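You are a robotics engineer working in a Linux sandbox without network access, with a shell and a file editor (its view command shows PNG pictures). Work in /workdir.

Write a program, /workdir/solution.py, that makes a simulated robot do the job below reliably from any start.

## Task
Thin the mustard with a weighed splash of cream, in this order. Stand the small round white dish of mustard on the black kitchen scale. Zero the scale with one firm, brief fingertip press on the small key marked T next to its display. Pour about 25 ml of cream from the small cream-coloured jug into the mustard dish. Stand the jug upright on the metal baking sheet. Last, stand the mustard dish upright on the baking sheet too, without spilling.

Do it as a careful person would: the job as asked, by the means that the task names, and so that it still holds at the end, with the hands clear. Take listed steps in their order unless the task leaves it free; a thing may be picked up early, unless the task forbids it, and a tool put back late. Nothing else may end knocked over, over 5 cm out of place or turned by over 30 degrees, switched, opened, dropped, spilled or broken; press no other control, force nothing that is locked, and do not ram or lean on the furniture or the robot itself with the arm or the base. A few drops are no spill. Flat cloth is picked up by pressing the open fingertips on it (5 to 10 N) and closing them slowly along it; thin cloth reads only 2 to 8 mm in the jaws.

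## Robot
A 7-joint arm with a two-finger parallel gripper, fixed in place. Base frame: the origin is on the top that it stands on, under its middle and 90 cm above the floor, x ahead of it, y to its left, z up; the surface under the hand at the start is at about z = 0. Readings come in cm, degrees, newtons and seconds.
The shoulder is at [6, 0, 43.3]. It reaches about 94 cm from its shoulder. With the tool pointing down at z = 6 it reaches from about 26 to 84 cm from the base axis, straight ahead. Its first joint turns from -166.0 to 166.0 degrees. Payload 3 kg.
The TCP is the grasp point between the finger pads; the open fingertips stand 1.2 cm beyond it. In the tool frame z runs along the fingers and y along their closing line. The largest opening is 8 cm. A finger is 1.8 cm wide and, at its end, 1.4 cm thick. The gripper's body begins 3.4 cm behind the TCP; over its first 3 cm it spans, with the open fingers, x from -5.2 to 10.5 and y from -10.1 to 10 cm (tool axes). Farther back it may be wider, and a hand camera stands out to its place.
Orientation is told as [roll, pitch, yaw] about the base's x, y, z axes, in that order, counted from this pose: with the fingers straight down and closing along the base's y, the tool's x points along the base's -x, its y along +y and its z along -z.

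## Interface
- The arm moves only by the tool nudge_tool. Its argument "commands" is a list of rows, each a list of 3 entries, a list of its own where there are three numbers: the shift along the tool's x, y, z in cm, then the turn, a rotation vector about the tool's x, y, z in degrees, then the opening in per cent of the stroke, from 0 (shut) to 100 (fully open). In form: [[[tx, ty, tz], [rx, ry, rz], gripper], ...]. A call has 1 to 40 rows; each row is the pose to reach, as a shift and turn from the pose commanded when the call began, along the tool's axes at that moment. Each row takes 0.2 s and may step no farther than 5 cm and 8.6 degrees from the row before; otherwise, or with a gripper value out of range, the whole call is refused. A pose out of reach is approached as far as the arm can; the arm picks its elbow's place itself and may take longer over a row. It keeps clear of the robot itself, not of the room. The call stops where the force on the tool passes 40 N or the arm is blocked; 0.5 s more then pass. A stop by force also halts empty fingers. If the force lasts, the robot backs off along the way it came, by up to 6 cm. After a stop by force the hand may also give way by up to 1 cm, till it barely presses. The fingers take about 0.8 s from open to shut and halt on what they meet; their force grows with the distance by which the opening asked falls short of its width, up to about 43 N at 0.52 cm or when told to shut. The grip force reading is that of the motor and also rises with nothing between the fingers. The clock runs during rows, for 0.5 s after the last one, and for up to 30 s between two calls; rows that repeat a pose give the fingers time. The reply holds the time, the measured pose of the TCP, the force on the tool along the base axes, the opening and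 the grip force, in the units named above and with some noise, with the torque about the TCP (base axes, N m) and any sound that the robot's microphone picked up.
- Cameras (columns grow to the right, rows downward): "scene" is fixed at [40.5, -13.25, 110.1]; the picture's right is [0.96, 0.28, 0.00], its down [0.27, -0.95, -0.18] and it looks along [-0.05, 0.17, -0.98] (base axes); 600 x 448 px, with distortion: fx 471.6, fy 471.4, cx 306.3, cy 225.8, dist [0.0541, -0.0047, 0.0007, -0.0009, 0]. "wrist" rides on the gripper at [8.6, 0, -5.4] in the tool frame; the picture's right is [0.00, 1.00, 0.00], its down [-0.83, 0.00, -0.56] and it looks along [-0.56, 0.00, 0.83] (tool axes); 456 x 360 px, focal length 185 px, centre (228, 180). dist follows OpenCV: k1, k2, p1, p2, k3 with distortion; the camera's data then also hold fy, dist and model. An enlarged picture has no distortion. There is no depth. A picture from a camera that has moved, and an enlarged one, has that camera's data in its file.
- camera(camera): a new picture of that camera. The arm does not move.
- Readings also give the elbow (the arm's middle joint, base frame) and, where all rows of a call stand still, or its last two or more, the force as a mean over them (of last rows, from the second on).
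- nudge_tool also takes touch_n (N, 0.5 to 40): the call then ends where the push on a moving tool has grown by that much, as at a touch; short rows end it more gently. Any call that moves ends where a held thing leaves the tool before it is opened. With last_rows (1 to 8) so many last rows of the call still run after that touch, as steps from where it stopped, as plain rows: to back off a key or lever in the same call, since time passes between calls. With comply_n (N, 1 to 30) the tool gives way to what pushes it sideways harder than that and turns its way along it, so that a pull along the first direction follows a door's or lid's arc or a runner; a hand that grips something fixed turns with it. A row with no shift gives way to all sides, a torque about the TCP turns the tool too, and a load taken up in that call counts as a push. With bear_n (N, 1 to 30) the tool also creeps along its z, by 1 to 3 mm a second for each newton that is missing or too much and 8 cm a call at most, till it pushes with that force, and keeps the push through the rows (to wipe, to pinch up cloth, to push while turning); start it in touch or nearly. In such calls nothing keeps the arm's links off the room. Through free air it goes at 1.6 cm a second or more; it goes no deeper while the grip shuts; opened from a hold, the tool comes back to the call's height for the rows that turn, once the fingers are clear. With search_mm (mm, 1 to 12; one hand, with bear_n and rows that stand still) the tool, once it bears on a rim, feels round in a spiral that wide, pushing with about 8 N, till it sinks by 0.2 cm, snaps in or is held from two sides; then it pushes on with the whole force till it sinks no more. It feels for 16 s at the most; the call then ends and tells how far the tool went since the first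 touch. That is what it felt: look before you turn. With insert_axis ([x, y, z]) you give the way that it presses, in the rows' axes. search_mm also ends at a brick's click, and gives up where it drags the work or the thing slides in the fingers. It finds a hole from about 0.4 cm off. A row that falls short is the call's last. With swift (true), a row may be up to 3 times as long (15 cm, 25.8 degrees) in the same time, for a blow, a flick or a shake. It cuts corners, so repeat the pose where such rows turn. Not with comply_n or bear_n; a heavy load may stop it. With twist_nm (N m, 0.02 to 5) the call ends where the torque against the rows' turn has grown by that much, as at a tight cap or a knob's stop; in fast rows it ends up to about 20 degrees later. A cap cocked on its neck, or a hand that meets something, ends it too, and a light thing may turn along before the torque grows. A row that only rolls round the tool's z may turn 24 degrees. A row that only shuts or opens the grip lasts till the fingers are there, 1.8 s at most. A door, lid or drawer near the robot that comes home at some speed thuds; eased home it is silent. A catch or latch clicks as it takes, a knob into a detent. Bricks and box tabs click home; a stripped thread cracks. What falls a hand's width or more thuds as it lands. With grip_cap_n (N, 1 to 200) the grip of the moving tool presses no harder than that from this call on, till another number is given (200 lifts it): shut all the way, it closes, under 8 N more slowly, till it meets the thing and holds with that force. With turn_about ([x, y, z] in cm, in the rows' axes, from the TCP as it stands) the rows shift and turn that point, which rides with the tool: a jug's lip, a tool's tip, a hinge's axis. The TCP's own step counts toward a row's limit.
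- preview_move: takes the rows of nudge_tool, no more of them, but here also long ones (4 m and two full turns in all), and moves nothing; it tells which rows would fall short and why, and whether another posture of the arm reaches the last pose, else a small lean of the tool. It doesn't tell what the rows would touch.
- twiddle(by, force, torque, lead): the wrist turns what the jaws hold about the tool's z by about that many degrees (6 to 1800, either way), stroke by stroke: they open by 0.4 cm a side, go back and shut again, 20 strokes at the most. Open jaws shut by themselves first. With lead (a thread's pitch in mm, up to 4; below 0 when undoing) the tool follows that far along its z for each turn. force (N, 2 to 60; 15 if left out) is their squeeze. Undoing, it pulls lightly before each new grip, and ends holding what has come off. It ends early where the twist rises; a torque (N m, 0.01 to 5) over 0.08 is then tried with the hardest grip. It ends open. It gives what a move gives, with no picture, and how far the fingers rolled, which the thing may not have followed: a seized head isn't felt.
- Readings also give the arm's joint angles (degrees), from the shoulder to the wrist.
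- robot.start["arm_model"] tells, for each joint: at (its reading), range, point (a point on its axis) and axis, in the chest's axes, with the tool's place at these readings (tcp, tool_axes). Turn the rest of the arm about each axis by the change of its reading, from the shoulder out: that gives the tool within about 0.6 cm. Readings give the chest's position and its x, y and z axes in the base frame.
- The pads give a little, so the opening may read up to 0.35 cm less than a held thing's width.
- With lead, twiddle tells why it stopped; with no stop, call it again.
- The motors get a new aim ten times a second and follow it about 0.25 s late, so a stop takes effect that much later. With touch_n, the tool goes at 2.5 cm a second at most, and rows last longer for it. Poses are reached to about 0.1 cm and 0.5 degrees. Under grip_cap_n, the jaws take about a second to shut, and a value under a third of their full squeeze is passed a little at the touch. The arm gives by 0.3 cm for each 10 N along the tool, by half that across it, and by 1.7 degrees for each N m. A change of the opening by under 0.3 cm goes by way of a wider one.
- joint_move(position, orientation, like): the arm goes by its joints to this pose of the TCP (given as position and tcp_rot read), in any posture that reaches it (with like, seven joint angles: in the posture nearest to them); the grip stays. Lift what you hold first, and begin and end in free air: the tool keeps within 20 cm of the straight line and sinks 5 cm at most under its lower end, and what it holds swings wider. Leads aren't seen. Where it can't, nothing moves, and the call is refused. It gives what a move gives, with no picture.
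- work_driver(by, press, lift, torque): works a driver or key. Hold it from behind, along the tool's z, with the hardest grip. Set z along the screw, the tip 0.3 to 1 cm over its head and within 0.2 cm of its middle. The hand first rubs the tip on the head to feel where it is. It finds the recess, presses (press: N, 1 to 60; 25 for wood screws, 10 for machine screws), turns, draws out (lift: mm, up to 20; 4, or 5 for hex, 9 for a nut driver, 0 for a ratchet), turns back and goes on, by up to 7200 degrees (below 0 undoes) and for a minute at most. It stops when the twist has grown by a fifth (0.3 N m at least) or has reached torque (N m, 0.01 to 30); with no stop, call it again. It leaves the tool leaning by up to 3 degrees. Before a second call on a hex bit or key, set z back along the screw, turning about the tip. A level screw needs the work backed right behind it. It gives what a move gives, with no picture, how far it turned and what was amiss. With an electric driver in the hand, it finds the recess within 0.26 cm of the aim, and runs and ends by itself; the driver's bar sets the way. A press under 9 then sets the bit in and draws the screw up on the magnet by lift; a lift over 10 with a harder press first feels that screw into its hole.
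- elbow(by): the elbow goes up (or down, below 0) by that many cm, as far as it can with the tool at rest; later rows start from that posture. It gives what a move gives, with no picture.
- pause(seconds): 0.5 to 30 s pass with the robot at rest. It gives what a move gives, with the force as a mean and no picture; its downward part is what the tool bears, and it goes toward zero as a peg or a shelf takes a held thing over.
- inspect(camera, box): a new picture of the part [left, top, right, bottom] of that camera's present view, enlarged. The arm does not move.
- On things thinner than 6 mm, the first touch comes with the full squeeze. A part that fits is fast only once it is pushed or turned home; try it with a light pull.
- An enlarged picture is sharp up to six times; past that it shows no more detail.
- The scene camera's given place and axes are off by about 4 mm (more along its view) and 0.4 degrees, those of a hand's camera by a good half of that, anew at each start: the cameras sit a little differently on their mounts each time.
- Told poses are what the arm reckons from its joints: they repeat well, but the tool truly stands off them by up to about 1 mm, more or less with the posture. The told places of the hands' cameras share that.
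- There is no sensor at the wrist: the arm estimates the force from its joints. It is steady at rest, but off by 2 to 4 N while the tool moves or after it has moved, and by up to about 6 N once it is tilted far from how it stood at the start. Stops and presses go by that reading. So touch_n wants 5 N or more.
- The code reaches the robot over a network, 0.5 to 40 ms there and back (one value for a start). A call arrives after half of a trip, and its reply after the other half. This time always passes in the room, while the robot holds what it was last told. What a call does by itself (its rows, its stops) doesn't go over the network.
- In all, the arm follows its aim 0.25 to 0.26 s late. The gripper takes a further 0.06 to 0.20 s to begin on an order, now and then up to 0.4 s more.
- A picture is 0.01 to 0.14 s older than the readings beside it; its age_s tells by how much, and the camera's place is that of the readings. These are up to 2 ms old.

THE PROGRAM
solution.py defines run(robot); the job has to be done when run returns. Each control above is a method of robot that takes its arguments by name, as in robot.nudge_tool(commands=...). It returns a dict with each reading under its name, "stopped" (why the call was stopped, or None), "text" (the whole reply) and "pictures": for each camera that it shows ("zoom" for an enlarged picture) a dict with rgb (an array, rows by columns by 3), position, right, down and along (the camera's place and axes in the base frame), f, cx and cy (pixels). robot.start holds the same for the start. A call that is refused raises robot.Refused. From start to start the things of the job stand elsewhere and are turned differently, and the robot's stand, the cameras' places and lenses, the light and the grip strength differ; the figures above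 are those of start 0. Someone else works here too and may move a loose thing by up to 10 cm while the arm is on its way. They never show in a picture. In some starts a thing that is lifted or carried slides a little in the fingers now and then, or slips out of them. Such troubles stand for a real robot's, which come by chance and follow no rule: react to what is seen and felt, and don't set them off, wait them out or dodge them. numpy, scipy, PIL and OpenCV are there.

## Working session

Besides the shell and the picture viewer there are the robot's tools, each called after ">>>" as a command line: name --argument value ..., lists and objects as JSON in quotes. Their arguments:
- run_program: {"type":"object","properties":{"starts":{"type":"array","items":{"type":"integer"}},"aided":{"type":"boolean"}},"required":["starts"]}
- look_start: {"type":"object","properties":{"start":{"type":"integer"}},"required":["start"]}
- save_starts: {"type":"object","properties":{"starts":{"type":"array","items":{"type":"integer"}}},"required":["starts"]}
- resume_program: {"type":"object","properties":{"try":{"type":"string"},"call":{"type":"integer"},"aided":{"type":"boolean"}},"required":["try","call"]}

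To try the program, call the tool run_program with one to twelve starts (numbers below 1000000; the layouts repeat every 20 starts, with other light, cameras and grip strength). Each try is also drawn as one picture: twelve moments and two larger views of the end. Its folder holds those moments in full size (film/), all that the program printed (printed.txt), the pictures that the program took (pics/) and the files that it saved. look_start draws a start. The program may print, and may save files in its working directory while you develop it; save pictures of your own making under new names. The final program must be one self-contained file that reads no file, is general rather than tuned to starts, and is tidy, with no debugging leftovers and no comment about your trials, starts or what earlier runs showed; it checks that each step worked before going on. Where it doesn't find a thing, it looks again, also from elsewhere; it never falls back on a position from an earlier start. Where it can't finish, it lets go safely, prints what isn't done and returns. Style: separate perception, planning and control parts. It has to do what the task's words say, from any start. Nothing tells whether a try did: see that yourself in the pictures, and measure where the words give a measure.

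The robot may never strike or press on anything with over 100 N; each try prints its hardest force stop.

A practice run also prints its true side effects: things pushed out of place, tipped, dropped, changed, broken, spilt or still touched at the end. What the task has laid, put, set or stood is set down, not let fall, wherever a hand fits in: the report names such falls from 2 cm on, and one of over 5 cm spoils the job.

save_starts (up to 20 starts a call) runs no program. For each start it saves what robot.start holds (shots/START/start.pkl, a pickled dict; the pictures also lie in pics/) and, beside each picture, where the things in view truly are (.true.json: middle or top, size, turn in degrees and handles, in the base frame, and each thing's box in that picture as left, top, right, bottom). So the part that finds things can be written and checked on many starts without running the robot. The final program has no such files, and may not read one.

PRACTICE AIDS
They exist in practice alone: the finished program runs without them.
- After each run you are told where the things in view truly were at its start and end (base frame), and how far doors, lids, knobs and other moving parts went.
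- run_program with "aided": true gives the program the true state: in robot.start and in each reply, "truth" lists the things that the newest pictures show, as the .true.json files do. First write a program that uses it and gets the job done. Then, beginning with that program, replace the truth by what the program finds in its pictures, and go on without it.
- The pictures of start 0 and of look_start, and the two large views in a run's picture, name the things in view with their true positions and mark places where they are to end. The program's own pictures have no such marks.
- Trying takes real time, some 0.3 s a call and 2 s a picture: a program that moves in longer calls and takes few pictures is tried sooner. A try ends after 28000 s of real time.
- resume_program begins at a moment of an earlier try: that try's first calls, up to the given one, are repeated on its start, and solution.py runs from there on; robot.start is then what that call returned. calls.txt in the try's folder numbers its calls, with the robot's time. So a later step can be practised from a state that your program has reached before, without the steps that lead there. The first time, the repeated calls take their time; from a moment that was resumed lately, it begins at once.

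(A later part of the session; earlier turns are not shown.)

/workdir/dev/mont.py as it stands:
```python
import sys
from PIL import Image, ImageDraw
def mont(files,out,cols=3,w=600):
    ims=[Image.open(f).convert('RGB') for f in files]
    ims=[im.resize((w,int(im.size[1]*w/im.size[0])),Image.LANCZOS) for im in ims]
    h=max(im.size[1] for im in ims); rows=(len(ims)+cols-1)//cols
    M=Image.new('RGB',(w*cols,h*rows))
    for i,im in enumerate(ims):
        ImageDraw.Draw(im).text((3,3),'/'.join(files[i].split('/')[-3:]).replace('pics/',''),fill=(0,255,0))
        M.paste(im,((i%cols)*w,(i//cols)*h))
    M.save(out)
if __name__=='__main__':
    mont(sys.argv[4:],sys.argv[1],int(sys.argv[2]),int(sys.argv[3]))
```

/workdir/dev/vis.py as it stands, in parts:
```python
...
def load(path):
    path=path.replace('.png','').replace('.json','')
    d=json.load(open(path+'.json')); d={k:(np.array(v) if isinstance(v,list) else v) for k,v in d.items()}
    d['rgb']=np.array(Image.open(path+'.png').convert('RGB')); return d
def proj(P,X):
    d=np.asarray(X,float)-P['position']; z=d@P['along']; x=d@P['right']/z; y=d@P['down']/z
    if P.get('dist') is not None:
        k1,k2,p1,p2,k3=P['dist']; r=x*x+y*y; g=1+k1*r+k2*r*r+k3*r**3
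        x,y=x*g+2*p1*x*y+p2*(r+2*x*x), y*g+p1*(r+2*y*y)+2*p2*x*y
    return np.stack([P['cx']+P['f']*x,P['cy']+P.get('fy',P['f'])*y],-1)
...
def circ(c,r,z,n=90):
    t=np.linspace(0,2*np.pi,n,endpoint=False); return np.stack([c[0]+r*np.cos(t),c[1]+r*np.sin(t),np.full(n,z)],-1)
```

>>> run_program --starts '[0,2,4,6,8,9,10,11,12,13,14,15]' --aided true

```text
start 0: the program ran to its end; ended at 113 s after 81 calls; force stops 0; side effects: none; picture: runs/008_start0/film.png
truly, at the start (base frame, cm): mustard dish middle [52.8, 33.8, 1.6], turned -176.0 degrees; kitchen scale pan top [54.8, 17.0, 1.8], turned -90.0 degrees; kitchen scale tare button middle [44.4, 11.5, 1.9], slid to -0.0 (shut 0.0, open 0.2); milk jug middle [21.8, 22.1, 5.0], turned 151.0 degrees; baking sheet top [48.5, -9.5, 0.4], turned 0.0 degrees; small glass bowl middle [31.4, 55.8, 2.3], turned -90.0 degrees; spoon middle [24.5, 11.5, 0.9], turned 6.0 degrees; teaspoon middle [22.5, 7.0, 0.7], turned -2.0 degrees
truly, at the end (base frame, cm): mustard dish middle [58.5, -9.6, 2.0], turned -149.0 degrees; kitchen scale pan top [54.8, 17.0, 1.8], turned -90.0 degrees; kitchen scale tare button middle [44.4, 11.5, 1.9], slid to -0.0 (shut 0.0, open 0.2); milk jug middle [37.5, -9.7, 5.4], turned -180.0 degrees; baking sheet top [48.5, -9.5, 0.4], turned 0.0 degrees; baking sheet middle [48.5, -9.5, 0.9], turned 0.0 degrees; kitchen scale middle [53.0, 17.0, 0.9], turned -90.0 degrees; whisk middle [25.0, -10.5, 2.7], turned -87.0 degrees; spoon middle [24.5, 11.5, 0.9], turned 6.0 degrees; teaspoon middle [22.5, 7.0, 0.7], turned -2.0 degrees; tongs middle [18.9, -11.2, 1.5], turned -92.0 degrees
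truly, parts that move: kitchen scale tare button slides from 0 (shut) to 2 (open) mm: -0 at the start, -0 to -0 on the way, -0 at the end

start 2: the program ran to its end; ended at 113 s after 81 calls; force stops 0; side effects: milk jug tipped; picture: runs/008_start2/film.png
truly, at the start (base frame, cm): mustard dish middle [62.0, 29.8, 1.6], turned -147.0 degrees; kitchen scale pan top [54.8, 12.0, 1.8], turned -90.0 degrees; kitchen scale tare button middle [44.4, 6.5, 1.9], slid to -0.0 (shut 0.0, open 0.2); milk jug middle [16.3, 29.5, 5.0], turned -82.0 degrees; baking sheet top [48.5, -14.5, 0.4], turned 0.0 degrees; small glass bowl middle [31.4, 50.8, 2.3], turned -90.0 degrees; kitchen scale middle [53.0, 12.0, 0.9], turned -90.0 degrees; spoon middle [24.5, 6.5, 0.9], turned 6.0 degrees; zucchini stick middle [61.9, 51.0, 1.9], turned -110.0 degrees
truly, at the end (base frame, cm): mustard dish middle [58.6, -14.5, 2.0], turned -117.0 degrees; kitchen scale pan top [54.8, 12.0, 1.8], turned -90.0 degrees; kitchen scale tare button middle [44.4, 6.5, 1.9], slid to -0.0 (shut 0.0, open 0.2); milk jug middle [46.1, -17.2, 3.4], turned -7.0 degrees; baking sheet top [48.5, -14.5, 0.4], turned 0.0 degrees; baking sheet middle [48.5, -14.5, 0.9], turned 0.0 degrees; kitchen scale middle [53.0, 12.0, 0.9], turned -90.0 degrees; whisk middle [25.0, -15.5, 2.7], turned -87.0 degrees; spoon middle [24.5, 6.5, 0.9], turned 6.0 degrees; teaspoon middle [22.5, 2.0, 0.7], turned -2.0 degrees; tongs middle [18.9, -16.2, 1.5], turned -92.0 degrees
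truly, parts that move: kitchen scale tare button slides from 0 (shut) to 2 (open) mm: -0 at the start, -0 to -0 on the way, -0 at the end

start 4: the program ran to its end; ended at 135 s after 83 calls; force stops 0; side effects: none; picture: runs/008_start4/film.png
truly, at the start (base frame, cm): mustard dish middle [36.5, 44.3, 1.6], turned 72.0 degrees; kitchen scale pan top [54.8, 17.0, 1.8], turned -90.0 degrees; kitchen scale tare button middle [44.4, 11.5, 1.9], slid to -0.0 (shut 0.0, open 0.2); milk jug middle [14.6, 45.4, 5.0], turned 125.0 degrees; baking sheet top [48.5, -9.5, 0.4], turned 0.0 degrees; baking sheet middle [48.5, -9.5, 0.9], turned 0.0 degrees; whisk middle [25.0, -10.5, 2.7], turned -87.0 degrees; tongs middle [18.9, -11.2, 1.5], turned -92.0 degrees
truly, at the end (base frame, cm): mustard dish middle [58.5, -9.5, 2.0], turned 72.0 degrees; kitchen scale pan top [54.8, 17.0, 1.8], turned -90.0 degrees; kitchen scale tare button middle [44.4, 11.5, 1.9], slid to -0.0 (shut 0.0, open 0.2); milk jug middle [37.1, -9.5, 5.4], turned 180.0 degrees; baking sheet top [48.5, -9.5, 0.4], turned 0.0 degrees; baking sheet middle [48.5, -9.5, 0.9], turned 0.0 degrees; kitchen scale middle [53.0, 17.0, 0.9], turned -90.0 degrees; whisk middle [25.0, -10.5, 2.7], turned -87.0 degrees; spoon middle [24.5, 11.5, 0.9], turned 6.0 degrees; tongs middle [18.9, -11.2, 1.5], turned -92.0 degrees
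truly, parts that move: kitchen scale tare button slides from 0 (shut) to 2 (open) mm: -0 at the start, -0 to -0 on the way, -0 at the end

start 6: the program crashed; ended at 105 s after 77 calls; force stops 0; side effects: mustard dish is still touched; picture: runs/008_start6/film.png
truly, at the start (base frame, cm): mustard dish middle [56.3, -8.6, 1.6], turned 167.0 degrees; kitchen scale pan top [50.8, -26.7, 1.8], turned -135.0 degrees; kitchen scale tare button middle [39.5, -23.3, 1.9], slid to -0.0 (shut 0.0, open 0.2); milk jug middle [25.0, 14.5, 5.0], turned 108.0 degrees; baking sheet top [27.6, -41.0, 0.4], turned -45.0 degrees; kitchen scale middle [49.5, -25.4, 0.9], turned -135.0 degrees; spoon middle [25.5, -9.2, 0.9], turned -39.0 degrees; baking sheet middle [27.6, -41.0, 0.9], turned -45.0 degrees; teaspoon middle [20.9, -11.0, 0.7], turned -47.0 degrees; whisk middle [10.3, -25.1, 2.7], turned -132.0 degrees
truly, at the end (base frame, cm): mustard dish middle [40.0, -42.0, 5.5], turned 175.0 degrees; kitchen scale pan top [50.8, -26.7, 1.8], turned -135.0 degrees; kitchen scale tare button middle [39.5, -23.3, 1.9], slid to -0.0 (shut 0.0, open 0.2); milk jug middle [25.0, 14.5, 5.0], turned 108.0 degrees; baking sheet top [27.6, -41.0, 0.4], turned -45.0 degrees; baking sheet middle [27.6, -41.0, 0.9], turned -45.0 degrees; kitchen scale middle [49.5, -25.4, 0.9], turned -135.0 degrees; whisk middle [10.3, -25.1, 2.7], turned -132.0 degrees; spoon middle [25.5, -9.2, 0.9], turned -39.0 degrees
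truly, parts that move: kitchen scale tare button slides from 0 (shut) to 2 (open) mm: -0 at the start, -0 to -0 on the way, -0 at the end
Traceback (most recent call last):
  File "solution.py", line 120, in run
    go('lift',dishpos()+4*UP,off=off,v=6); go('carry',sc+10*e+3.6*UP,ax+60,off=off,v=12); look(); put('put',sc+10*e,off,30)
                                                                                                  ~~~^^^^^^^^^^^^^^^^^^^^^^
  File "solution.py", line 88, in put
    go(tag,p+0.6*UP,off=off,v=6); go(tag+' touch',p-0.5*UP,off=off,v=2,touch_n=6); a.setgrip(opening); log('open'); st['held']=None; go('up',a.p+10*UP,v=12); look()
    ~~^^^^^^^^^^^^^^^^^^^^^^^^^^
  File "solution.py", line 72, in go
    o=a.take(robot.nudge_tool(commands=a.rows(poses[i:i+40]),**kw)); st['yaw'],st['pitch']=yaw,pitch; log(tag)
             ~~~~~~~~~~~~~~~~^^^^^^^^^^^^^^^^^^^^^^^^^^^^^^^^^^^^^
Refused: row 1 steps farther than a row can; nothing moved

start 8: the program ran to its end; ended at 134 s after 83 calls; force stops 0; side effects: none; picture: runs/008_start8/film.png
truly, at the start (base frame, cm): mustard dish middle [39.4, 43.2, 1.6], turned 44.0 degrees; kitchen scale pan top [54.8, 17.0, 1.8], turned -90.0 degrees; kitchen scale tare button middle [44.4, 11.5, 1.9], slid to -0.0 (shut 0.0, open 0.2); milk jug middle [15.9, 39.5, 5.0], turned 106.0 degrees; baking sheet top [51.3, -13.8, 0.4], turned 175.0 degrees; kitchen scale middle [53.0, 17.0, 0.9], turned -90.0 degrees; small glass bowl middle [31.4, 55.8, 2.3], turned -90.0 degrees; spoon middle [24.5, 11.5, 0.9], turned 6.0 degrees; zucchini stick middle [61.9, 56.0, 1.9], turned -110.0 degrees; zucchini stick middle [70.9, 49.8, 1.9], turned -116.0 degrees; zucchini stick middle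 [63.4, 60.3, 2.1], turned -106.0 degrees; teaspoon middle [22.5, 7.0, 0.7], turned -2.0 degrees; zucchini stick middle [72.5, 52.8, 1.8], turned -117.0 degrees; zucchini stick middle [73.1, 57.1, 4.2], turned -28.0 degrees
truly, at the end (base frame, cm): mustard dish middle [61.4, -14.7, 2.0], turned 49.0 degrees; kitchen scale pan top [54.8, 17.0, 1.8], turned -90.0 degrees; kitchen scale tare button middle [44.4, 11.5, 1.9], slid to -0.0 (shut 0.0, open 0.2); milk jug middle [40.8, -13.0, 5.4], turned 180.0 degrees; baking sheet top [51.3, -13.8, 0.4], turned 175.0 degrees; baking sheet middle [51.3, -13.8, 0.9], turned 175.0 degrees; kitchen scale middle [53.0, 17.0, 0.9], turned -90.0 degrees; whisk middle [25.0, -10.5, 2.7], turned -87.0 degrees
truly, parts that move: kitchen scale tare button slides from 0 (shut) to 2 (open) mm: -0 at the start, -0 to -0 on the way, -0 at the end

start 9: the program ran to its end; ended at 112 s after 81 calls; force stops 0; side effects: none; picture: runs/008_start9/film.png
truly, at the start (base frame, cm): mustard dish middle [66.0, 37.1, 1.6], turned 170.0 degrees; kitchen scale pan top [54.8, 22.0, 1.8], turned -90.0 degrees; kitchen scale tare button middle [44.4, 16.5, 1.9], slid to -0.0 (shut 0.0, open 0.2); milk jug middle [28.0, 31.0, 5.0], turned -104.0 degrees; baking sheet top [53.2, -9.2, 0.4], turned -177.0 degrees; baking sheet middle [53.2, -9.2, 0.9], turned -177.0 degrees; whisk middle [25.0, -5.5, 2.7], turned -87.0 degrees; tongs middle [18.9, -6.2, 1.5], turned -92.0 degrees
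truly, at the end (base frame, cm): mustard dish middle [63.3, -8.7, 2.0], turned -161.0 degrees; kitchen scale pan top [54.8, 22.0, 1.8], turned -90.0 degrees; kitchen scale tare button middle [44.4, 16.5, 1.9], slid to -0.0 (shut 0.0, open 0.2); milk jug middle [27.4, 29.6, 5.0], turned -102.0 degrees; baking sheet top [53.2, -9.2, 0.4], turned -177.0 degrees; baking sheet middle [53.2, -9.2, 0.9], turned -177.0 degrees; kitchen scale middle [53.0, 22.0, 0.9], turned -90.0 degrees; whisk middle [25.0, -5.5, 2.7], turned -87.0 degrees
truly, parts that move: kitchen scale tare button slides from 0 (shut) to 2 (open) mm: -0 at the start, -0 to -0 on the way, -0 at the end

start 10: the program ran to its end; ended at 114 s after 81 calls; force stops 0; side effects: none; picture: runs/008_start10/film.png
truly, at the start (base frame, cm): mustard dish middle [65.8, 27.0, 1.6], turned -93.0 degrees; kitchen scale pan top [54.8, 12.0, 1.8], turned -90.0 degrees; kitchen scale tare button middle [44.4, 6.5, 1.9], slid to -0.0 (shut 0.0, open 0.2); milk jug middle [13.0, 30.6, 5.0], turned 138.0 degrees; baking sheet top [48.5, -14.5, 0.4], turned 0.0 degrees; baking sheet middle [48.5, -14.5, 0.9], turned 0.0 degrees; kitchen scale middle [53.0, 12.0, 0.9], turned -90.0 degrees; whisk middle [25.0, -15.5, 2.7], turned -87.0 degrees; teaspoon middle [22.5, 2.0, 0.7], turned -2.0 degrees; spoon middle [24.5, 6.5, 0.9], turned 6.0 degrees; tongs middle [18.9, -16.2, 1.5], turned -92.0 degrees
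truly, at the end (base frame, cm): mustard dish middle [58.5, -14.6, 2.0], turned -55.0 degrees; kitchen scale pan top [54.8, 12.0, 1.8], turned -90.0 degrees; kitchen scale tare button middle [44.4, 6.5, 1.9], slid to -0.0 (shut 0.0, open 0.2); milk jug middle [37.5, -14.5, 5.4], turned -180.0 degrees; baking sheet top [48.5, -14.5, 0.4], turned 0.0 degrees; baking sheet middle [48.5, -14.5, 0.9], turned 0.0 degrees; kitchen scale middle [53.0, 12.0, 0.9], turned -90.0 degrees; whisk middle [25.0, -15.5, 2.7], turned -87.0 degrees; tongs middle [18.9, -16.2, 1.5], turned -92.0 degrees
truly, parts that move: kitchen scale tare button slides from 0 (shut) to 2 (open) mm: -0 at the start, -0 to -0 on the way, -0 at the end

start 11: the program crashed; ended at 104 s after 77 calls; force stops 0; side effects: none; picture: runs/008_start11/film.png
truly, at the start (base frame, cm): mustard dish middle [55.8, 40.3, 1.6], turned -30.0 degrees; kitchen scale pan top [54.8, 22.0, 1.8], turned -90.0 degrees; kitchen scale tare button middle [44.4, 16.5, 1.9], slid to -0.0 (shut 0.0, open 0.2); milk jug middle [19.4, 41.0, 5.0], turned -100.0 degrees; baking sheet top [48.5, -4.5, 0.4], turned 0.0 degrees; baking sheet middle [48.5, -4.5, 0.9], turned 0.0 degrees; whisk middle [25.0, -5.5, 2.7], turned -87.0 degrees
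truly, at the end (base frame, cm): mustard dish middle [56.8, 22.1, 3.4], turned -69.0 degrees; kitchen scale pan top [54.8, 22.0, 1.8], turned -90.0 degrees; kitchen scale tare button middle [44.4, 16.5, 1.9], slid to -0.0 (shut 0.0, open 0.2); milk jug middle [37.5, -4.5, 5.4], turned 180.0 degrees; baking sheet top [48.5, -4.5, 0.4], turned 0.0 degrees; kitchen scale middle [53.0, 22.0, 0.9], turned -90.0 degrees; baking sheet middle [48.5, -4.5, 0.9], turned 0.0 degrees; spoon middle [24.5, 16.5, 0.9], turned 6.0 degrees; teaspoon middle [22.5, 12.0, 0.7], turned -2.0 degrees; whisk middle [25.0, -5.5, 2.7], turned -87.0 degrees; tongs middle [18.9, -6.2, 1.5], turned -92.0 degrees
truly, parts that move: kitchen scale tare button slides from 0 (shut) to 2 (open) mm: -0 at the start, -0 to -0 on the way, -0 at the end
Traceback (most recent call last):
  File "solution.py", line 120, in run
    go('lift',dishpos()+4*UP,off=off,v=6); go('carry',sc+10*e+3.6*UP,ax+60,off=off,v=12); look(); put('put',sc+10*e,off,30)
                                                                                                  ~~~^^^^^^^^^^^^^^^^^^^^^^
  File "solution.py", line 88, in put
    go(tag,p+0.6*UP,off=off,v=6); go(tag+' touch',p-0.5*UP,off=off,v=2,touch_n=6); a.setgrip(opening); log('open'); st['held']=None; go('up',a.p+10*UP,v=12); look()
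    ~~^^^^^^^^^^^^^^^^^^^^^^^^^^
  File "solution.py", line 72, in go
    o=a.take(robot.nudge_tool(commands=a.rows(poses[i:i+40]),**kw)); st['yaw'],st['pitch']=yaw,pitch; log(tag)
             ~~~~~~~~~~~~~~~~^^^^^^^^^^^^^^^^^^^^^^^^^^^^^^^^^^^^^
Refused: row 1 steps farther than a row can; nothing moved

start 12: the program crashed; ended at 105 s after 77 calls; force stops 0; side effects: none; picture: runs/008_start12/film.png
truly, at the start (base frame, cm): mustard dish middle [38.5, 40.1, 1.6], turned 58.0 degrees; kitchen scale pan top [54.8, 17.0, 1.8], turned -90.0 degrees; kitchen scale tare button middle [44.4, 11.5, 1.9], slid to -0.0 (shut 0.0, open 0.2); milk jug middle [13.6, 40.9, 5.0], turned 159.0 degrees; baking sheet top [48.5, -9.5, 0.4], turned 0.0 degrees; small glass bowl middle [31.4, 55.8, 2.3], turned -90.0 degrees; rectangular dish middle [27.2, 75.3, 3.4], turned -90.0 degrees
truly, at the end (base frame, cm): mustard dish middle [56.9, 16.9, 3.4], turned 6.0 degrees; kitchen scale pan top [54.8, 17.0, 1.8], turned -90.0 degrees; kitchen scale tare button middle [44.4, 11.5, 1.9], slid to -0.0 (shut 0.0, open 0.2); milk jug middle [37.6, -9.5, 5.4], turned 180.0 degrees; kitchen scale middle [53.0, 17.0, 0.9], turned -90.0 degrees; baking sheet middle [48.5, -9.5, 0.9], turned 0.0 degrees; spoon middle [24.5, 11.5, 0.9], turned 6.0 degrees; whisk middle [25.0, -10.5, 2.7], turned -87.0 degrees; tongs middle [18.9, -11.2, 1.5], turned -92.0 degrees
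truly, parts that move: kitchen scale tare button slides from 0 (shut) to 2 (open) mm: -0 at the start, -0 to -0 on the way, -0 at the end
Traceback (most recent call last):
  File "solution.py", line 120, in run
    go('lift',dishpos()+4*UP,off=off,v=6); go('carry',sc+10*e+3.6*UP,ax+60,off=off,v=12); look(); put('put',sc+10*e,off,30)
                                                                                                  ~~~^^^^^^^^^^^^^^^^^^^^^^
  File "solution.py", line 88, in put
    go(tag,p+0.6*UP,off=off,v=6); go(tag+' touch',p-0.5*UP,off=off,v=2,touch_n=6); a.setgrip(opening); log('open'); st['held']=None; go('up',a.p+10*UP,v=12); look()
    ~~^^^^^^^^^^^^^^^^^^^^^^^^^^
  File "solution.py", line 72, in go
    o=a.take(robot.nudge_tool(commands=a.rows(poses[i:i+40]),**kw)); st['yaw'],st['pitch']=yaw,pitch; log(tag)
             ~~~~~~~~~~~~~~~~^^^^^^^^^^^^^^^^^^^^^^^^^^^^^^^^^^^^^
Refused: row 1 steps farther than a row can; nothing moved

start 13: the program ran to its end; ended at 111 s after 81 calls; force stops 0; side effects: none; picture: runs/008_start13/film.png
truly, at the start (base frame, cm): mustard dish middle [64.0, -7.6, 1.6], turned -107.0 degrees; kitchen scale pan top [54.3, -23.2, 1.8], turned -135.0 degrees; kitchen scale tare button middle [43.1, -19.7, 1.9], slid to -0.0 (shut 0.0, open 0.2); milk jug middle [46.6, 4.1, 5.0], turned -132.0 degrees; baking sheet top [31.1, -37.5, 0.4], turned -45.0 degrees; spoon middle [29.0, -5.7, 0.9], turned -39.0 degrees; kitchen scale middle [53.0, -21.9, 0.9], turned -135.0 degrees; teaspoon middle [24.4, -7.4, 0.7], turned -47.0 degrees; small glass bowl middle [65.2, 20.8, 2.3], turned -135.0 degrees
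truly, at the end (base frame, cm): mustard dish middle [38.2, -44.6, 2.0], turned -98.0 degrees; kitchen scale pan top [54.3, -23.2, 1.8], turned -135.0 degrees; kitchen scale tare button middle [43.1, -19.7, 1.9], slid to -0.0 (shut 0.0, open 0.2); milk jug middle [23.4, -29.6, 5.4], turned 135.0 degrees; baking sheet top [31.1, -37.5, 0.4], turned -45.0 degrees; baking sheet middle [31.1, -37.5, 0.9], turned -45.0 degrees; kitchen scale middle [53.0, -21.9, 0.9], turned -135.0 degrees; whisk middle [13.8, -21.6, 2.7], turned -132.0 degrees; spoon middle [29.0, -5.7, 0.9], turned -39.0 degrees; teaspoon middle [24.4, -7.4, 0.7], turned -47.0 degrees; tongs middle [9.0, -17.7, 1.5], turned -137.0 degrees
truly, parts that move: kitchen scale tare button slides from 0 (shut) to 2 (open) mm: -0 at the start, -0 to -0 on the way, -0 at the end

start 14: the program ran to its end; ended at 113 s after 81 calls; force stops 0; side effects: none; picture: runs/008_start14/film.png
truly, at the start (base frame, cm): mustard dish middle [22.2, 44.5, 1.6], turned 37.0 degrees; kitchen scale pan top [40.9, 36.6, 1.8], turned -45.0 degrees; kitchen scale tare button middle [37.4, 25.4, 1.9], slid to -0.0 (shut 0.0, open 0.2); milk jug middle [7.8, 34.0, 5.0], turned -160.0 degrees; baking sheet top [55.2, 13.4, 0.4], turned 45.0 degrees; whisk middle [39.2, -3.9, 2.7], turned -42.0 degrees; baking sheet middle [55.2, 13.4, 0.9], turned 45.0 degrees; tongs middle [35.4, -8.6, 1.5], turned -47.0 degrees; teaspoon middle [25.1, 6.7, 0.7], turned 43.0 degrees; spoon middle [23.3, 11.3, 0.9], turned 51.0 degrees
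truly, at the end (base frame, cm): mustard dish middle [62.3, 20.7, 2.0], turned 12.0 degrees; kitchen scale pan top [40.9, 36.6, 1.8], turned -45.0 degrees; kitchen scale tare button middle [37.4, 25.4, 1.9], slid to -0.0 (shut 0.0, open 0.2); milk jug middle [47.8, 6.0, 5.4], turned -135.0 degrees; baking sheet top [55.2, 13.4, 0.4], turned 45.0 degrees; baking sheet middle [55.2, 13.4, 0.9], turned 45.0 degrees; kitchen scale middle [39.6, 35.4, 0.9], turned -45.0 degrees; whisk middle [39.2, -3.9, 2.7], turned -42.0 degrees; spoon middle [23.3, 11.3, 0.9], turned 51.0 degrees; teaspoon middle [25.1, 6.7, 0.7], turned 43.0 degrees; tongs middle [35.4, -8.6, 1.5], turned -47.0 degrees
truly, parts that move: kitchen scale tare button slides from 0 (shut) to 2 (open) mm: -0 at the start, -0 to -0 on the way, -0 at the end

start 15: the program crashed; ended at 119 s after 79 calls; force stops 0; side effects: none; picture: runs/008_start15/film.png
truly, at the start (base frame, cm): mustard dish middle [51.3, 35.6, 1.6], turned 21.0 degrees; kitchen scale pan top [54.8, 17.0, 1.8], turned -90.0 degrees; kitchen scale tare button middle [44.4, 11.5, 1.9], slid to -0.0 (shut 0.0, open 0.2); milk jug middle [29.2, 27.4, 5.0], turned 48.0 degrees; baking sheet top [48.5, -9.5, 0.4], turned 0.0 degrees; kitchen scale middle [53.0, 17.0, 0.9], turned -90.0 degrees; spoon middle [24.5, 11.5, 0.9], turned 6.0 degrees; baking sheet middle [48.5, -9.5, 0.9], turned 0.0 degrees
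truly, at the end (base frame, cm): mustard dish middle [50.6, 36.5, 1.6], turned 22.0 degrees; kitchen scale pan top [54.8, 17.0, 1.8], turned -90.0 degrees; kitchen scale tare button middle [44.4, 11.5, 1.9], slid to -0.0 (shut 0.0, open 0.2); milk jug middle [37.7, -9.5, 5.4], turned -180.0 degrees; kitchen scale middle [53.0, 17.0, 0.9], turned -90.0 degrees; baking sheet middle [48.5, -9.5, 0.9], turned 0.0 degrees; spoon middle [24.5, 11.5, 0.9], turned 6.0 degrees; teaspoon middle [22.5, 7.0, 0.7], turned -2.0 degrees; whisk middle [25.0, -10.5, 2.7], turned -87.0 degrees; tongs middle [18.9, -11.2, 1.5], turned -92.0 degrees
truly, parts that move: kitchen scale tare button slides from 0 (shut) to 2 (open) mm: -0 at the start, -0 to -0 on the way, -0 at the end
Traceback (most recent call last):
  File "solution.py", line 120, in run
    go('lift',dishpos()+4*UP,off=off,v=6); go('carry',sc+10*e+3.6*UP,ax+60,off=off,v=12); look(); put('put',sc+10*e,off,30)
                                                                                                  ~~~^^^^^^^^^^^^^^^^^^^^^^
  File "solution.py", line 88, in put
    go(tag,p+0.6*UP,off=off,v=6); go(tag+' touch',p-0.5*UP,off=off,v=2,touch_n=6); a.setgrip(opening); log('open'); st['held']=None; go('up',a.p+10*UP,v=12); look()
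    ~~^^^^^^^^^^^^^^^^^^^^^^^^^^
  File "solution.py", line 72, in go
    o=a.take(robot.nudge_tool(commands=a.rows(poses[i:i+40]),**kw)); st['yaw'],st['pitch']=yaw,pitch; log(tag)
             ~~~~~~~~~~~~~~~~^^^^^^^^^^^^^^^^^^^^^^^^^^^^^^^^^^^^^
Refused: row 1 steps farther than a row can; nothing moved
```

```bash
cd /workdir; cat > dev/ev.py <<'E'
import sys,re,numpy as np
for f in sys.argv[1:]:
    L=open(f).read().splitlines(); prev=None; show=set()
    for i,l in enumerate(L):
        m=re.search(r'inhand \[(.*?)\]',l)
        v=np.array(list(map(float,m.group(1).split()))) if m else None
        if (v is not None and prev is not None and np.abs(v-prev).max()>0.25) or 'MOVED' in l or ('stopped' in l and 'changed by as much' not in l): show|={i-1,i}
        prev=v
    print('==',f)
    for i in sorted(show)[:5]: print('  ',re.sub(r'q \[.*?\]','',L[i])[:210])
E
python3 dev/ev.py runs/008*/log.txt
```

```text
== runs/008_start0/log.txt
== runs/008_start10/log.txt
== runs/008_start11/log.txt
   101.3 shut [51.8 13.5 11. ] w 0.0 g 29.2   inhand [-5.   8.5  7.8] tilt 0 yawrel 291  
   102.2 lift [51.8 13.6 10.9] w 0.0 g 28.9   inhand [-4.9  8.6  7.5] tilt 0 yawrel 291  
   103.6 carry [52.8 11.1 10.3] w 0.0 g 28.4   inhand [-5.1 10.4  7.1] tilt 0 yawrel 231  
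== runs/008_start12/log.txt
   103.7 lift [53.9 10.3  8.6] w 0.0 g 21.2   inhand [-3.   6.6  5.3] tilt 0 yawrel 6  
   105.0 carry [54.4  8.2  8.4] w 0.0 g 21.1   inhand [-3.1  8.4  5.1] tilt 0 yawrel 306  
== runs/008_start13/log.txt
== runs/008_start14/log.txt
    47.0 carry [33.8 22.4 14.7] w 1.26 g 26.5   inhand [-4.2  0.   3.4] tilt 0 yawrel 180  
    49.8 carry [46.6 19.6 13.5] w 1.26 g 27.0   inhand [-4.  -0.   3.7] tilt 4 yawrel 180  
    74.0 pour 67.0 [43.6 32.6 16.4] w 1.26 g 26.4   inhand [-3.9  0.1  3.7] tilt 71 yawrel 180  
    79.0 back [44.4 28.9 15.9] w 1.26 g 26.7   inhand [-4.1  0.   4. ] tilt 41 yawrel 180  
    82.8 back [46.6 19.6 13.4] w 1.26 g 26.8   inhand [-4.1  0.   4. ] tilt 5 yawrel 180  
== runs/008_start15/log.txt
    10.0 shut [48.9 38.8  2.9] w 0.5 g 28.0   inhand [ 0.  -3.9  1.3] tilt 0 yawrel 344  
    12.3 lift [48.9 38.8  6.8] w 0.0 g 21.7   inhand [ 0.1 -2.9  5.2] tilt 0 yawrel 344 stopped in row 7: the held thing left the tool; the commanded pose is now the measured one 
    15.8 carry [56.8 21.   6.9] w 0.0 g 22.1   inhand [ 6.2 15.5  5.4] tilt 0 yawrel 22  
    17.2 put [56.8 21.   5.3] w 0.0 g 21.9   inhand [ 6.3 15.5  3.6] tilt 0 yawrel 22  
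    18.9 put touch [56.7 21.   4.2] w 0.0 g 22.3   inhand [ 6.1 15.5  2.7] tilt 0 yawrel 22  
== runs/008_start2/log.txt
    42.3 lift [16.9 25.6 12.5] w 1.26 g 28.1   inhand [-3.8  0.   3.6] tilt 1 yawrel 180  
    47.7 carry [39.6  7.  14.4] w 1.26 g 27.8   inhand [-3.3  0.   4. ] tilt 8 yawrel 180  
    50.4 carry [46.8 -4.  13.5] w 1.26 g 28.1   inhand [-3.3 -0.   4. ] tilt 9 yawrel 180  
    55.1 tilt [51.9  4.3 15.9] w 1.26 g 28.1   inhand [-2.5  0.1  4.5] tilt 54 yawrel 180  
    83.4 back [46.8 -4.  13.6] w 1.26 g 28.6   inhand [-2.5  0.   4.5] tilt 19 yawrel 180  
== runs/008_start4/log.txt
   124.7 lift [56.7 12.9  6.9] w 0.51 g 43.1   inhand [0.  3.9 1.4] tilt 1 yawrel 17  
   129.2 carry [ 62.  -11.5   6.8] w 0.4 g 42.7   inhand [0.  3.9 1.9] tilt 0 yawrel 12  
== runs/008_start6/log.txt
    37.9 shut [31.4 -0.8 18.9] w 0.0 g 23.5   inhand [16.5 -1.3 13.9] tilt 0 yawrel 180  
    39.5 lift [31.2  0.1 18.5] w 0.0 g 23.8   inhand [15.6 -1.4 13.5] tilt 0 yawrel 180  
    45.0 carry [ 36.4 -19.5  14.6] w 0.0 g 24.6   inhand [ 3.6 35.7  9.6] tilt 0 yawrel 95  
    47.8 carry [ 33.9 -32.4  13.4] w 0.0 g 24.3   inhand [-1.8 47.7  8.4] tilt 0 yawrel 95  
    52.5 tilt [ 43.2 -30.2  16. ] w 0.0 g 24.1   inhand [ 0.2 47.6 13.5] tilt 0 yawrel 95  
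== runs/008_start8/log.txt
    51.5 lift [14.8 43.3 12.5] w 1.25 g 41.5   inhand [-3.8 -0.   3.5] tilt 0 yawrel 180  
    60.1 carry [38.4 18.6 13.9] w 1.25 g 41.4   inhand [-3.3 -0.1  4. ] tilt 9 yawrel 249  
    68.1 carry [46.8  0.8 13.5] w 1.25 g 42.5   inhand [-3.3 -0.   4. ] tilt 9 yawrel 180  
    72.8 tilt [51.8  9.1 16. ] w 1.25 g 42.6   inhand [-3.6 -0.   4.2] tilt 46 yawrel 180  
   106.4 put [ 36.4 -13.1  10.1] w 1.25 g 41.9   inhand [-3.6 -0.   4.1] tilt 9 yawrel 180  
== runs/008_start9/log.txt
    38.3 shut [27.  27.2  8.5] w 1.25 g 30.4   inhand [-3.9  0.   3.5] tilt 0 yawrel 180  
    40.6 lift [27.  27.2 12.5] w 0.0 g 24.0   inhand [-2.4  0.2  7.4] tilt 0 yawrel 182 stopped in row 7: the held thing left the tool; the commanded pose is now the measured one 
    44.0 carry [39.7 17.  14.5] w 0.0 g 24.2   inhand [-4.1 17.1  9.6] tilt 0 yawrel 200  
    46.7 carry [46.8  6.  13.6] w 0.0 g 23.7   inhand [-9.7 29.   8.4] tilt 0 yawrel 200  
    51.4 tilt [51.9 14.2 15.9] w 0.0 g 24.2   inhand [-6.3 28.9  9. ] tilt 0 yawrel 200  
```

```bash
cd /workdir; c(){ cut -c1-$1 | sed 's/stopped in row [0-9]*: the force.*/TOUCH/'; }; echo s6; sed -n '14,18p' runs/008_start6/log.txt | c 200; echo s11; grep -B4 -m1 "101.3 shut" runs/008_start11/log.txt | c 170; echo s12;  grep -B5 -m1 "103.7 lift" runs/008_start12/log.txt | c 170; echo s2; tail -22 runs/008_start2/log.txt | head -14| c 140; echo s8; grep -A9 -m1 " 83\.\| 8[0-9]\.. pour" runs/008_start8/log.txt | tail -3 | c 140;  P=runs/008_start2/pics;  python3 dev/mont.py /tmp/m.png 6 300 $(ls $P/*wrist.png | sed -n '8,12p;17,20p') $(ls runs/008_start{0,8,13}/pics/*zoom.png | sed -n '4,6p;10,12p;16,18p')
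```

```text
s6
 32.0 up [ 39.4 -23.3  21.9] w 3.99 g 0.0 q [-35, 2, 0, 155, 0, 23, 10]   
 35.6 jug above [31.5 -1.6 19.4] w 3.99 g 0.1 q [-62, -65, 93, 174, 90, 65, 4]   
 36.8 jug down [31.4 -0.8 18.9] w 3.99 g 0.0 q [-61, -62, 93, 174, 90, 62, 18]   
 37.9 shut [31.4 -0.8 18.9] w 0.0 g 23.5 q [-61, -62, 93, 174, 90, 62, 18]  inhand [16.5 -1.3 13.9] tilt 0 yawrel 180  
 39.5 lift [31.2  0.1 18.5] w 0.0 g 23.8 q [-60, -55, 93, 174, 88, 55, 20]  inhand [15.6 -1.4 13.5] tilt 0 yawrel 180  
s11
 93.9 up [33.7 -4.5 18.9] w 4.06 g 0.1 q [-65, 24, 68, 152, 128, -29, -130]   
 95.2 up [33.6 -4.5 24.9] w 4.06 g 0.1 q [-83, 13, 82, 148, 155, -33, -161]   
 97.6 dish above [46.2  8.  18.7] w 2.45 g 0.0 q [-3, 29, 19, 120, 163, -33, -152]   
100.1 dish down [51.8 13.5 11. ] w 2.45 g 0.0 q [8, 46, 13, 102, 164, -33, -150]   
101.3 shut [51.8 13.5 11. ] w 0.0 g 29.2 q [8, 46, 13, 102, 164, -33, -150]  inhand [-5.   8.5  7.8] tilt 0 yawrel 291  
s12
 95.5 up [33.6 -9.4 19. ] w 3.94 g 0.0 q [-74, 26, 67, 150, 127, -30, -140]   
 96.8 up [33.6 -9.4 25. ] w 3.94 g 0.1 q [-78, 10, 65, 144, 163, -33, -179]   
 99.1 dish above [47.8  4.3 17.9] w 2.35 g 0.0 q [-8, 31, 18, 118, 164, -33, -158]   
101.9 dish down [53.9 10.1  8.9] w 2.35 g 0.0 q [5, 50, 11, 97, 164, -33, -154]   
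102.8 shut [53.9 10.1  8.8] w 0.0 g 21.1 q [5, 50, 11, 97, 164, -33, -154]  inhand [-3.   6.8  5.5] tilt 0 yawrel 6  
103.7 lift [53.9 10.3  8.6] w 0.0 g 21.2 q [5, 51, 11, 97, 164, -33, -154]  inhand [-3.   6.6  5.3] tilt 0 yawrel 6  
s2
 64.0 pour 63.0 [53.5  6.9 16. ] w 1.26 g 27.9 q [-102, -82, 113, 101, 26, 89, -64]  inhand [-2.6 -0.   4.4] tilt 82 yawrel 180  
 66.7 pour 64.0 [53.6  7.  16.1] w 1.26 g 27.8 q [-102, -83, 113, 100, 25, 90, -63]  inhand [-2.5  0.   4.5] tilt 83 yawrel 179  
 69.3 pour 65.0 [53.7  7.1 16.2] w 1.26 g 27.7 q [-102, -83, 113, 99, 25, 91, -63]  inhand [-2.4 -0.   4.4] tilt 84 yawrel 179  
 72.0 pour 66.0 [53.7  7.2 16.3] w 1.26 g 28.5 q [-102, -84, 113, 98, 24, 92, -63]  inhand [-2.5 -0.   4.5] tilt 86 yawrel 182  
 74.6 pour 67.0 [53.9  7.4 16.4] w 1.26 g 27.8 q [-103, -84, 113, 97, 23, 92, -62]  inhand [-2.5 -0.1  4.4] tilt 86 yawrel 176  
 79.7 back [51.9  4.2 15.9] w 1.26 g 28.4 q [-97, -69, 112, 123, 43, 65, -74]  inhand [-2.5 -0.   4.4] tilt 55 yawrel 180  
 83.4 back [46.8 -4.  13.6] w 1.26 g 28.6 q [-109, -48, 117, 145, 80, 42, -116]  inhand [-2.5  0.   4.5] tilt 19 yawrel 180  
 87.0 carry [ 33.6 -14.6  12.9] w 1.26 g 27.9 q [-117, -47, 114, 159, 93, 42, -89]  inhand [-1.2  0.   4.9] tilt 35 yawrel 180  
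 88.7 put [ 33.6 -14.5   9.6] w 0.0 g 22.1 q [-122, -52, 122, 156, 101, 43, -91]  inhand [-2.2 -0.2  2.5] tilt 43 yawrel 177 stopped in row 
 89.7 put touch [ 33.6 -14.5   9.5] w 0.0 g 21.8 q [-122, -52, 122, 156, 101, 43, -92]  inhand [-2.2 -0.3  2.5] tilt 43 yawrel 177 stopped i
 90.8 open [ 33.6 -14.5   9.4] w 4.0 g 0.2 q [-122, -52, 122, 156, 101, 43, -92]  inhand [-2.2 -1.4  2.5] tilt 45 yawrel 186  
 92.9 up [ 33.6 -14.5  19.4] w 4.0 g 0.1 q [-100, -43, 93, 165, 77, 44, -78]  MOVED milk jug [ 35.8 -15.9   7. ] -> [ 46.1 -17.2   3.4]  
 94.3 up [ 33.6 -14.6  25.4] w 4.0 g 0.0 q [-88, -50, 74, 166, 64, 55, -72]   
 98.0 dish above [56.8  8.  13.7] w 2.41 g 0.1 q [-104, -59, 116, 126, 76, 52, -38]   
s8
104.7 carry [ 36.4 -13.1  12.8] w 1.25 g 41.7 q [15, 18, -23, 160, 62, 8, -70]  inhand [-3.5 -0.   4.2] tilt 11 yawrel 180  
106.4 put [ 36.4 -13.1  10.1] w 1.25 g 41.9 q [5, 24, -12, 154, 81, 5, -87]  inhand [-3.6 -0.   4.1] tilt 9 yawrel 180  
108.3 put touch [ 36.5 -13.    8.8] w 1.25 g 41.7 q [5, 27, -12, 153, 79, 6, -85]  inhand [-4.3  0.   3.4] tilt 0 yawrel 180 stopped in row 
```

View /tmp/m.png

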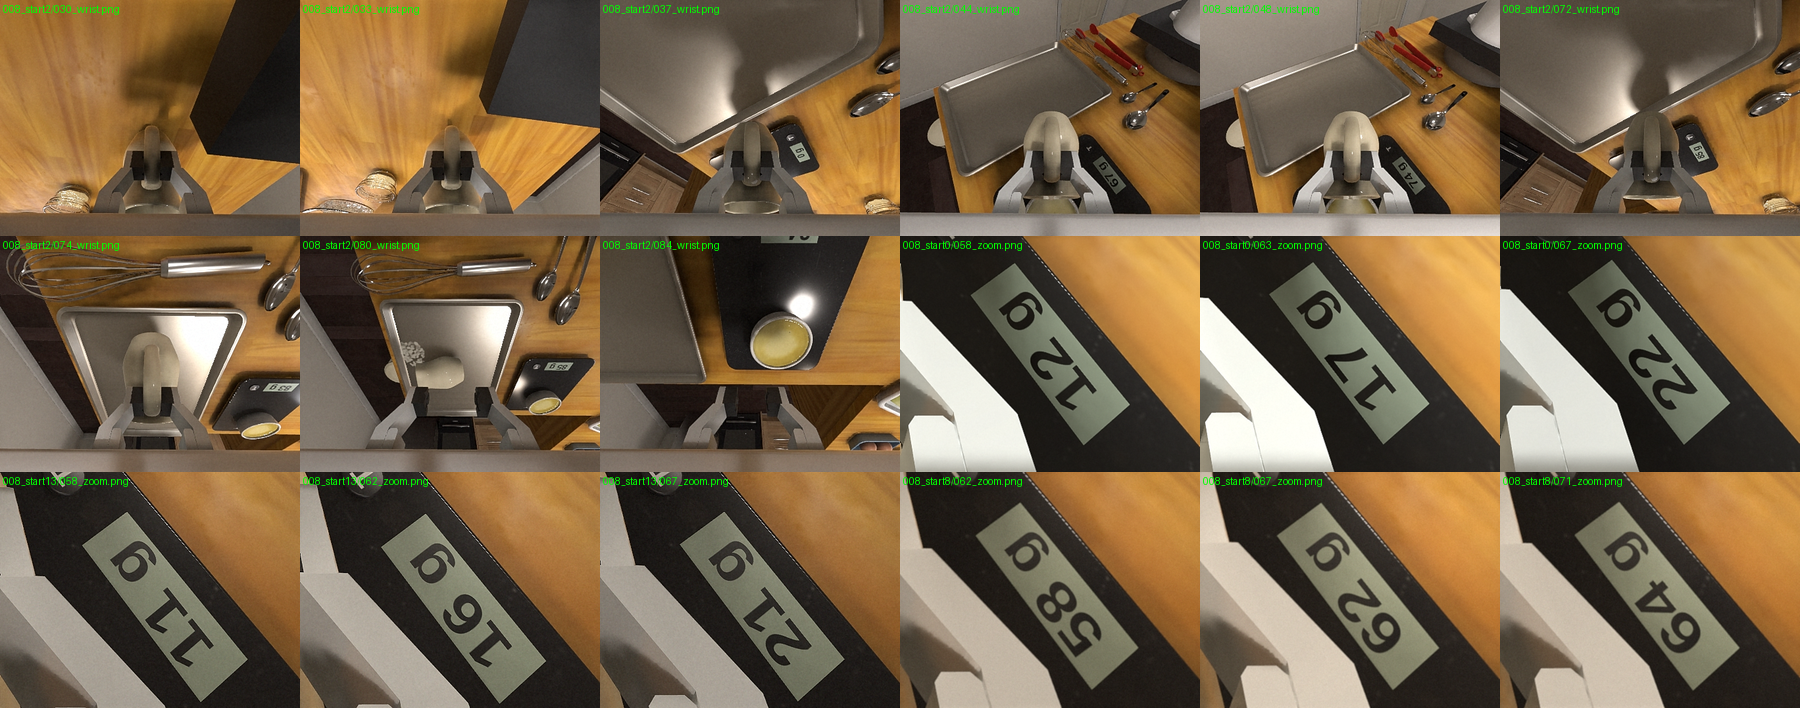

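```bash
cd /workdir; cat > dev/p0_head.py <<'E'
"""Thin the mustard with a weighed splash of cream.

The file has four parts: the shapes of the things, perception (pictures in, poses and weights out),
planning (grasps, routes and arm postures) and control (the arm, and the job's steps with their checks).
Lengths are in cm, angles in degrees and places in the base frame, unless a name says otherwise.
"""
from dataclasses import dataclass
from itertools import product

import cv2
import numpy as np
from scipy.spatial.transform import Rotation

UP = np.array([0.0, 0.0, 1.0])
FLAT = np.array([1.0, 1.0, 0.0])


def heading(angle):
    """The level unit vector(s) at this angle from the base's x axis."""
    a = np.radians(angle)
    return np.stack([np.cos(a), np.sin(a), np.zeros_like(a)], -1)


def wrap(angle):
    return (angle + 180.0) % 360.0 - 180.0


def turned(yaw, pitch=0.0):
    """Rotation(s) that dip the x axis by pitch and then swing it round the vertical by yaw."""
    yaw, pitch = np.broadcast_arrays(np.radians(yaw), np.radians(pitch))
    cy, sy, cp, sp = np.cos(yaw), np.sin(yaw), np.cos(pitch), np.sin(pitch)
    rows = [[cy * cp, -sy, cy * sp], [sy * cp, cy, sy * sp], [-sp, np.zeros_like(sp), cp]]
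    return np.stack([np.stack(row, -1) for row in rows], -2)
E
python3 - <<'E'
import sys; sys.path.insert(0,'dev')
from vis import *; from lib0 import *
from scipy.optimize import least_squares
from scipy.ndimage import map_coordinates, gaussian_filter
D='runs/002_start0/pics/'
def edgepts(P,X,T,half=12):
    im=gaussian_filter(P['rgb'].astype(float),(1,1,0)); u=proj(P,X); t=proj(P,X+0.01*T)-u; t/=np.linalg.norm(t,axis=1)[:,None]; n=t[:,::-1]*[1,-1]
    s=np.arange(-half,half+.01,0.25); q=u[:,None]+s[None,:,None]*n[:,None]
    v=np.stack([map_coordinates(im[...,c],[q[...,1],q[...,0]],order=1) for c in range(3)],-1); g=np.linalg.norm(np.gradient(v,axis=1),axis=-1)
    k=g.argmax(1); return u+s[k][:,None]*n,n
def axes(P): return np.stack([P['right'],P['down'],P['along']],1)
def shifted(P,x):
    Q=dict(P); A=axes(P); Q['position']=P['position']+A@x[:3]; B=A@Rot.from_rotvec(x[3:6],degrees=True).as_matrix(); Q['right'],Q['down'],Q['along']=B.T; return Q
def rect(w,h,z):
    s=np.linspace(-.9,.9,15); X=[];T=[]
    for sg in (1,-1):
        X+=[[44.4+sg*h/2,17+a*w/2,z] for a in s]; T+=[[0,1,0]]*15; X+=[[44.4+a*h/2,17+sg*w/2,z] for a in s]; T+=[[1,0,0]]*15
    return np.array(X),np.array(T,float)
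def ring(r,z,far=False):
    X=circ([52.8,33.8],r,z,60); T=np.roll(X,-1,0)-np.roll(X,1,0); return X,T
views=[(D+'018_zoom','d'),(D+'016_zoom','d'),('runs/003_start0/pics/030_zoom','d'),('runs/003_start0/pics/047_zoom','d'),('runs/003_start0/pics/055_zoom','d'),('runs/008_start0/pics/058_zoom','d'),(D+'012_zoom','r')]
x=np.array([0,0,0,0,0,0,6,2.4,1.82,4.17])
A=axes(load(D+'018_zoom')); x[:3]=A.T@[0.3,0.25,0]
for half in (14,5,3):
    obs=[]
    for f,k in views:
        P=load(f); X,T=rect(*x[6:9]) if k=='d' else ring(x[9],2.95); obs.append((P,k,*edgepts(shifted(P,x),X,T,half)))
    def res(x):
        return np.concatenate([((proj(shifted(P,x),(rect(*x[6:9]) if k=='d' else ring(x[9],2.95))[0])-e)*n).sum(1) for P,k,e,n in obs]+[x[3:6]*5,[(x[8]-1.82)*100]])
    r=least_squares(res,x,loss='soft_l1'); x=r.x; print(np.round(x,3),np.median(np.abs(r.fun)))
np.save('dev/cal0.npy',x[:6])
E
```

```text
[ 2.980e-01  3.420e-01 -4.200e-02 -3.000e-03 -2.250e-01  5.400e-02
  5.980e+00  2.393e+00  1.761e+00  4.197e+00] 0.400197882933615
[ 0.293  0.339 -0.04  -0.007 -0.213  0.053  5.981  2.397  1.755  4.197] 0.30374729078109136
[ 0.295  0.337 -0.04  -0.015 -0.217  0.051  5.982  2.397  1.755  4.198] 0.273541887110804
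```

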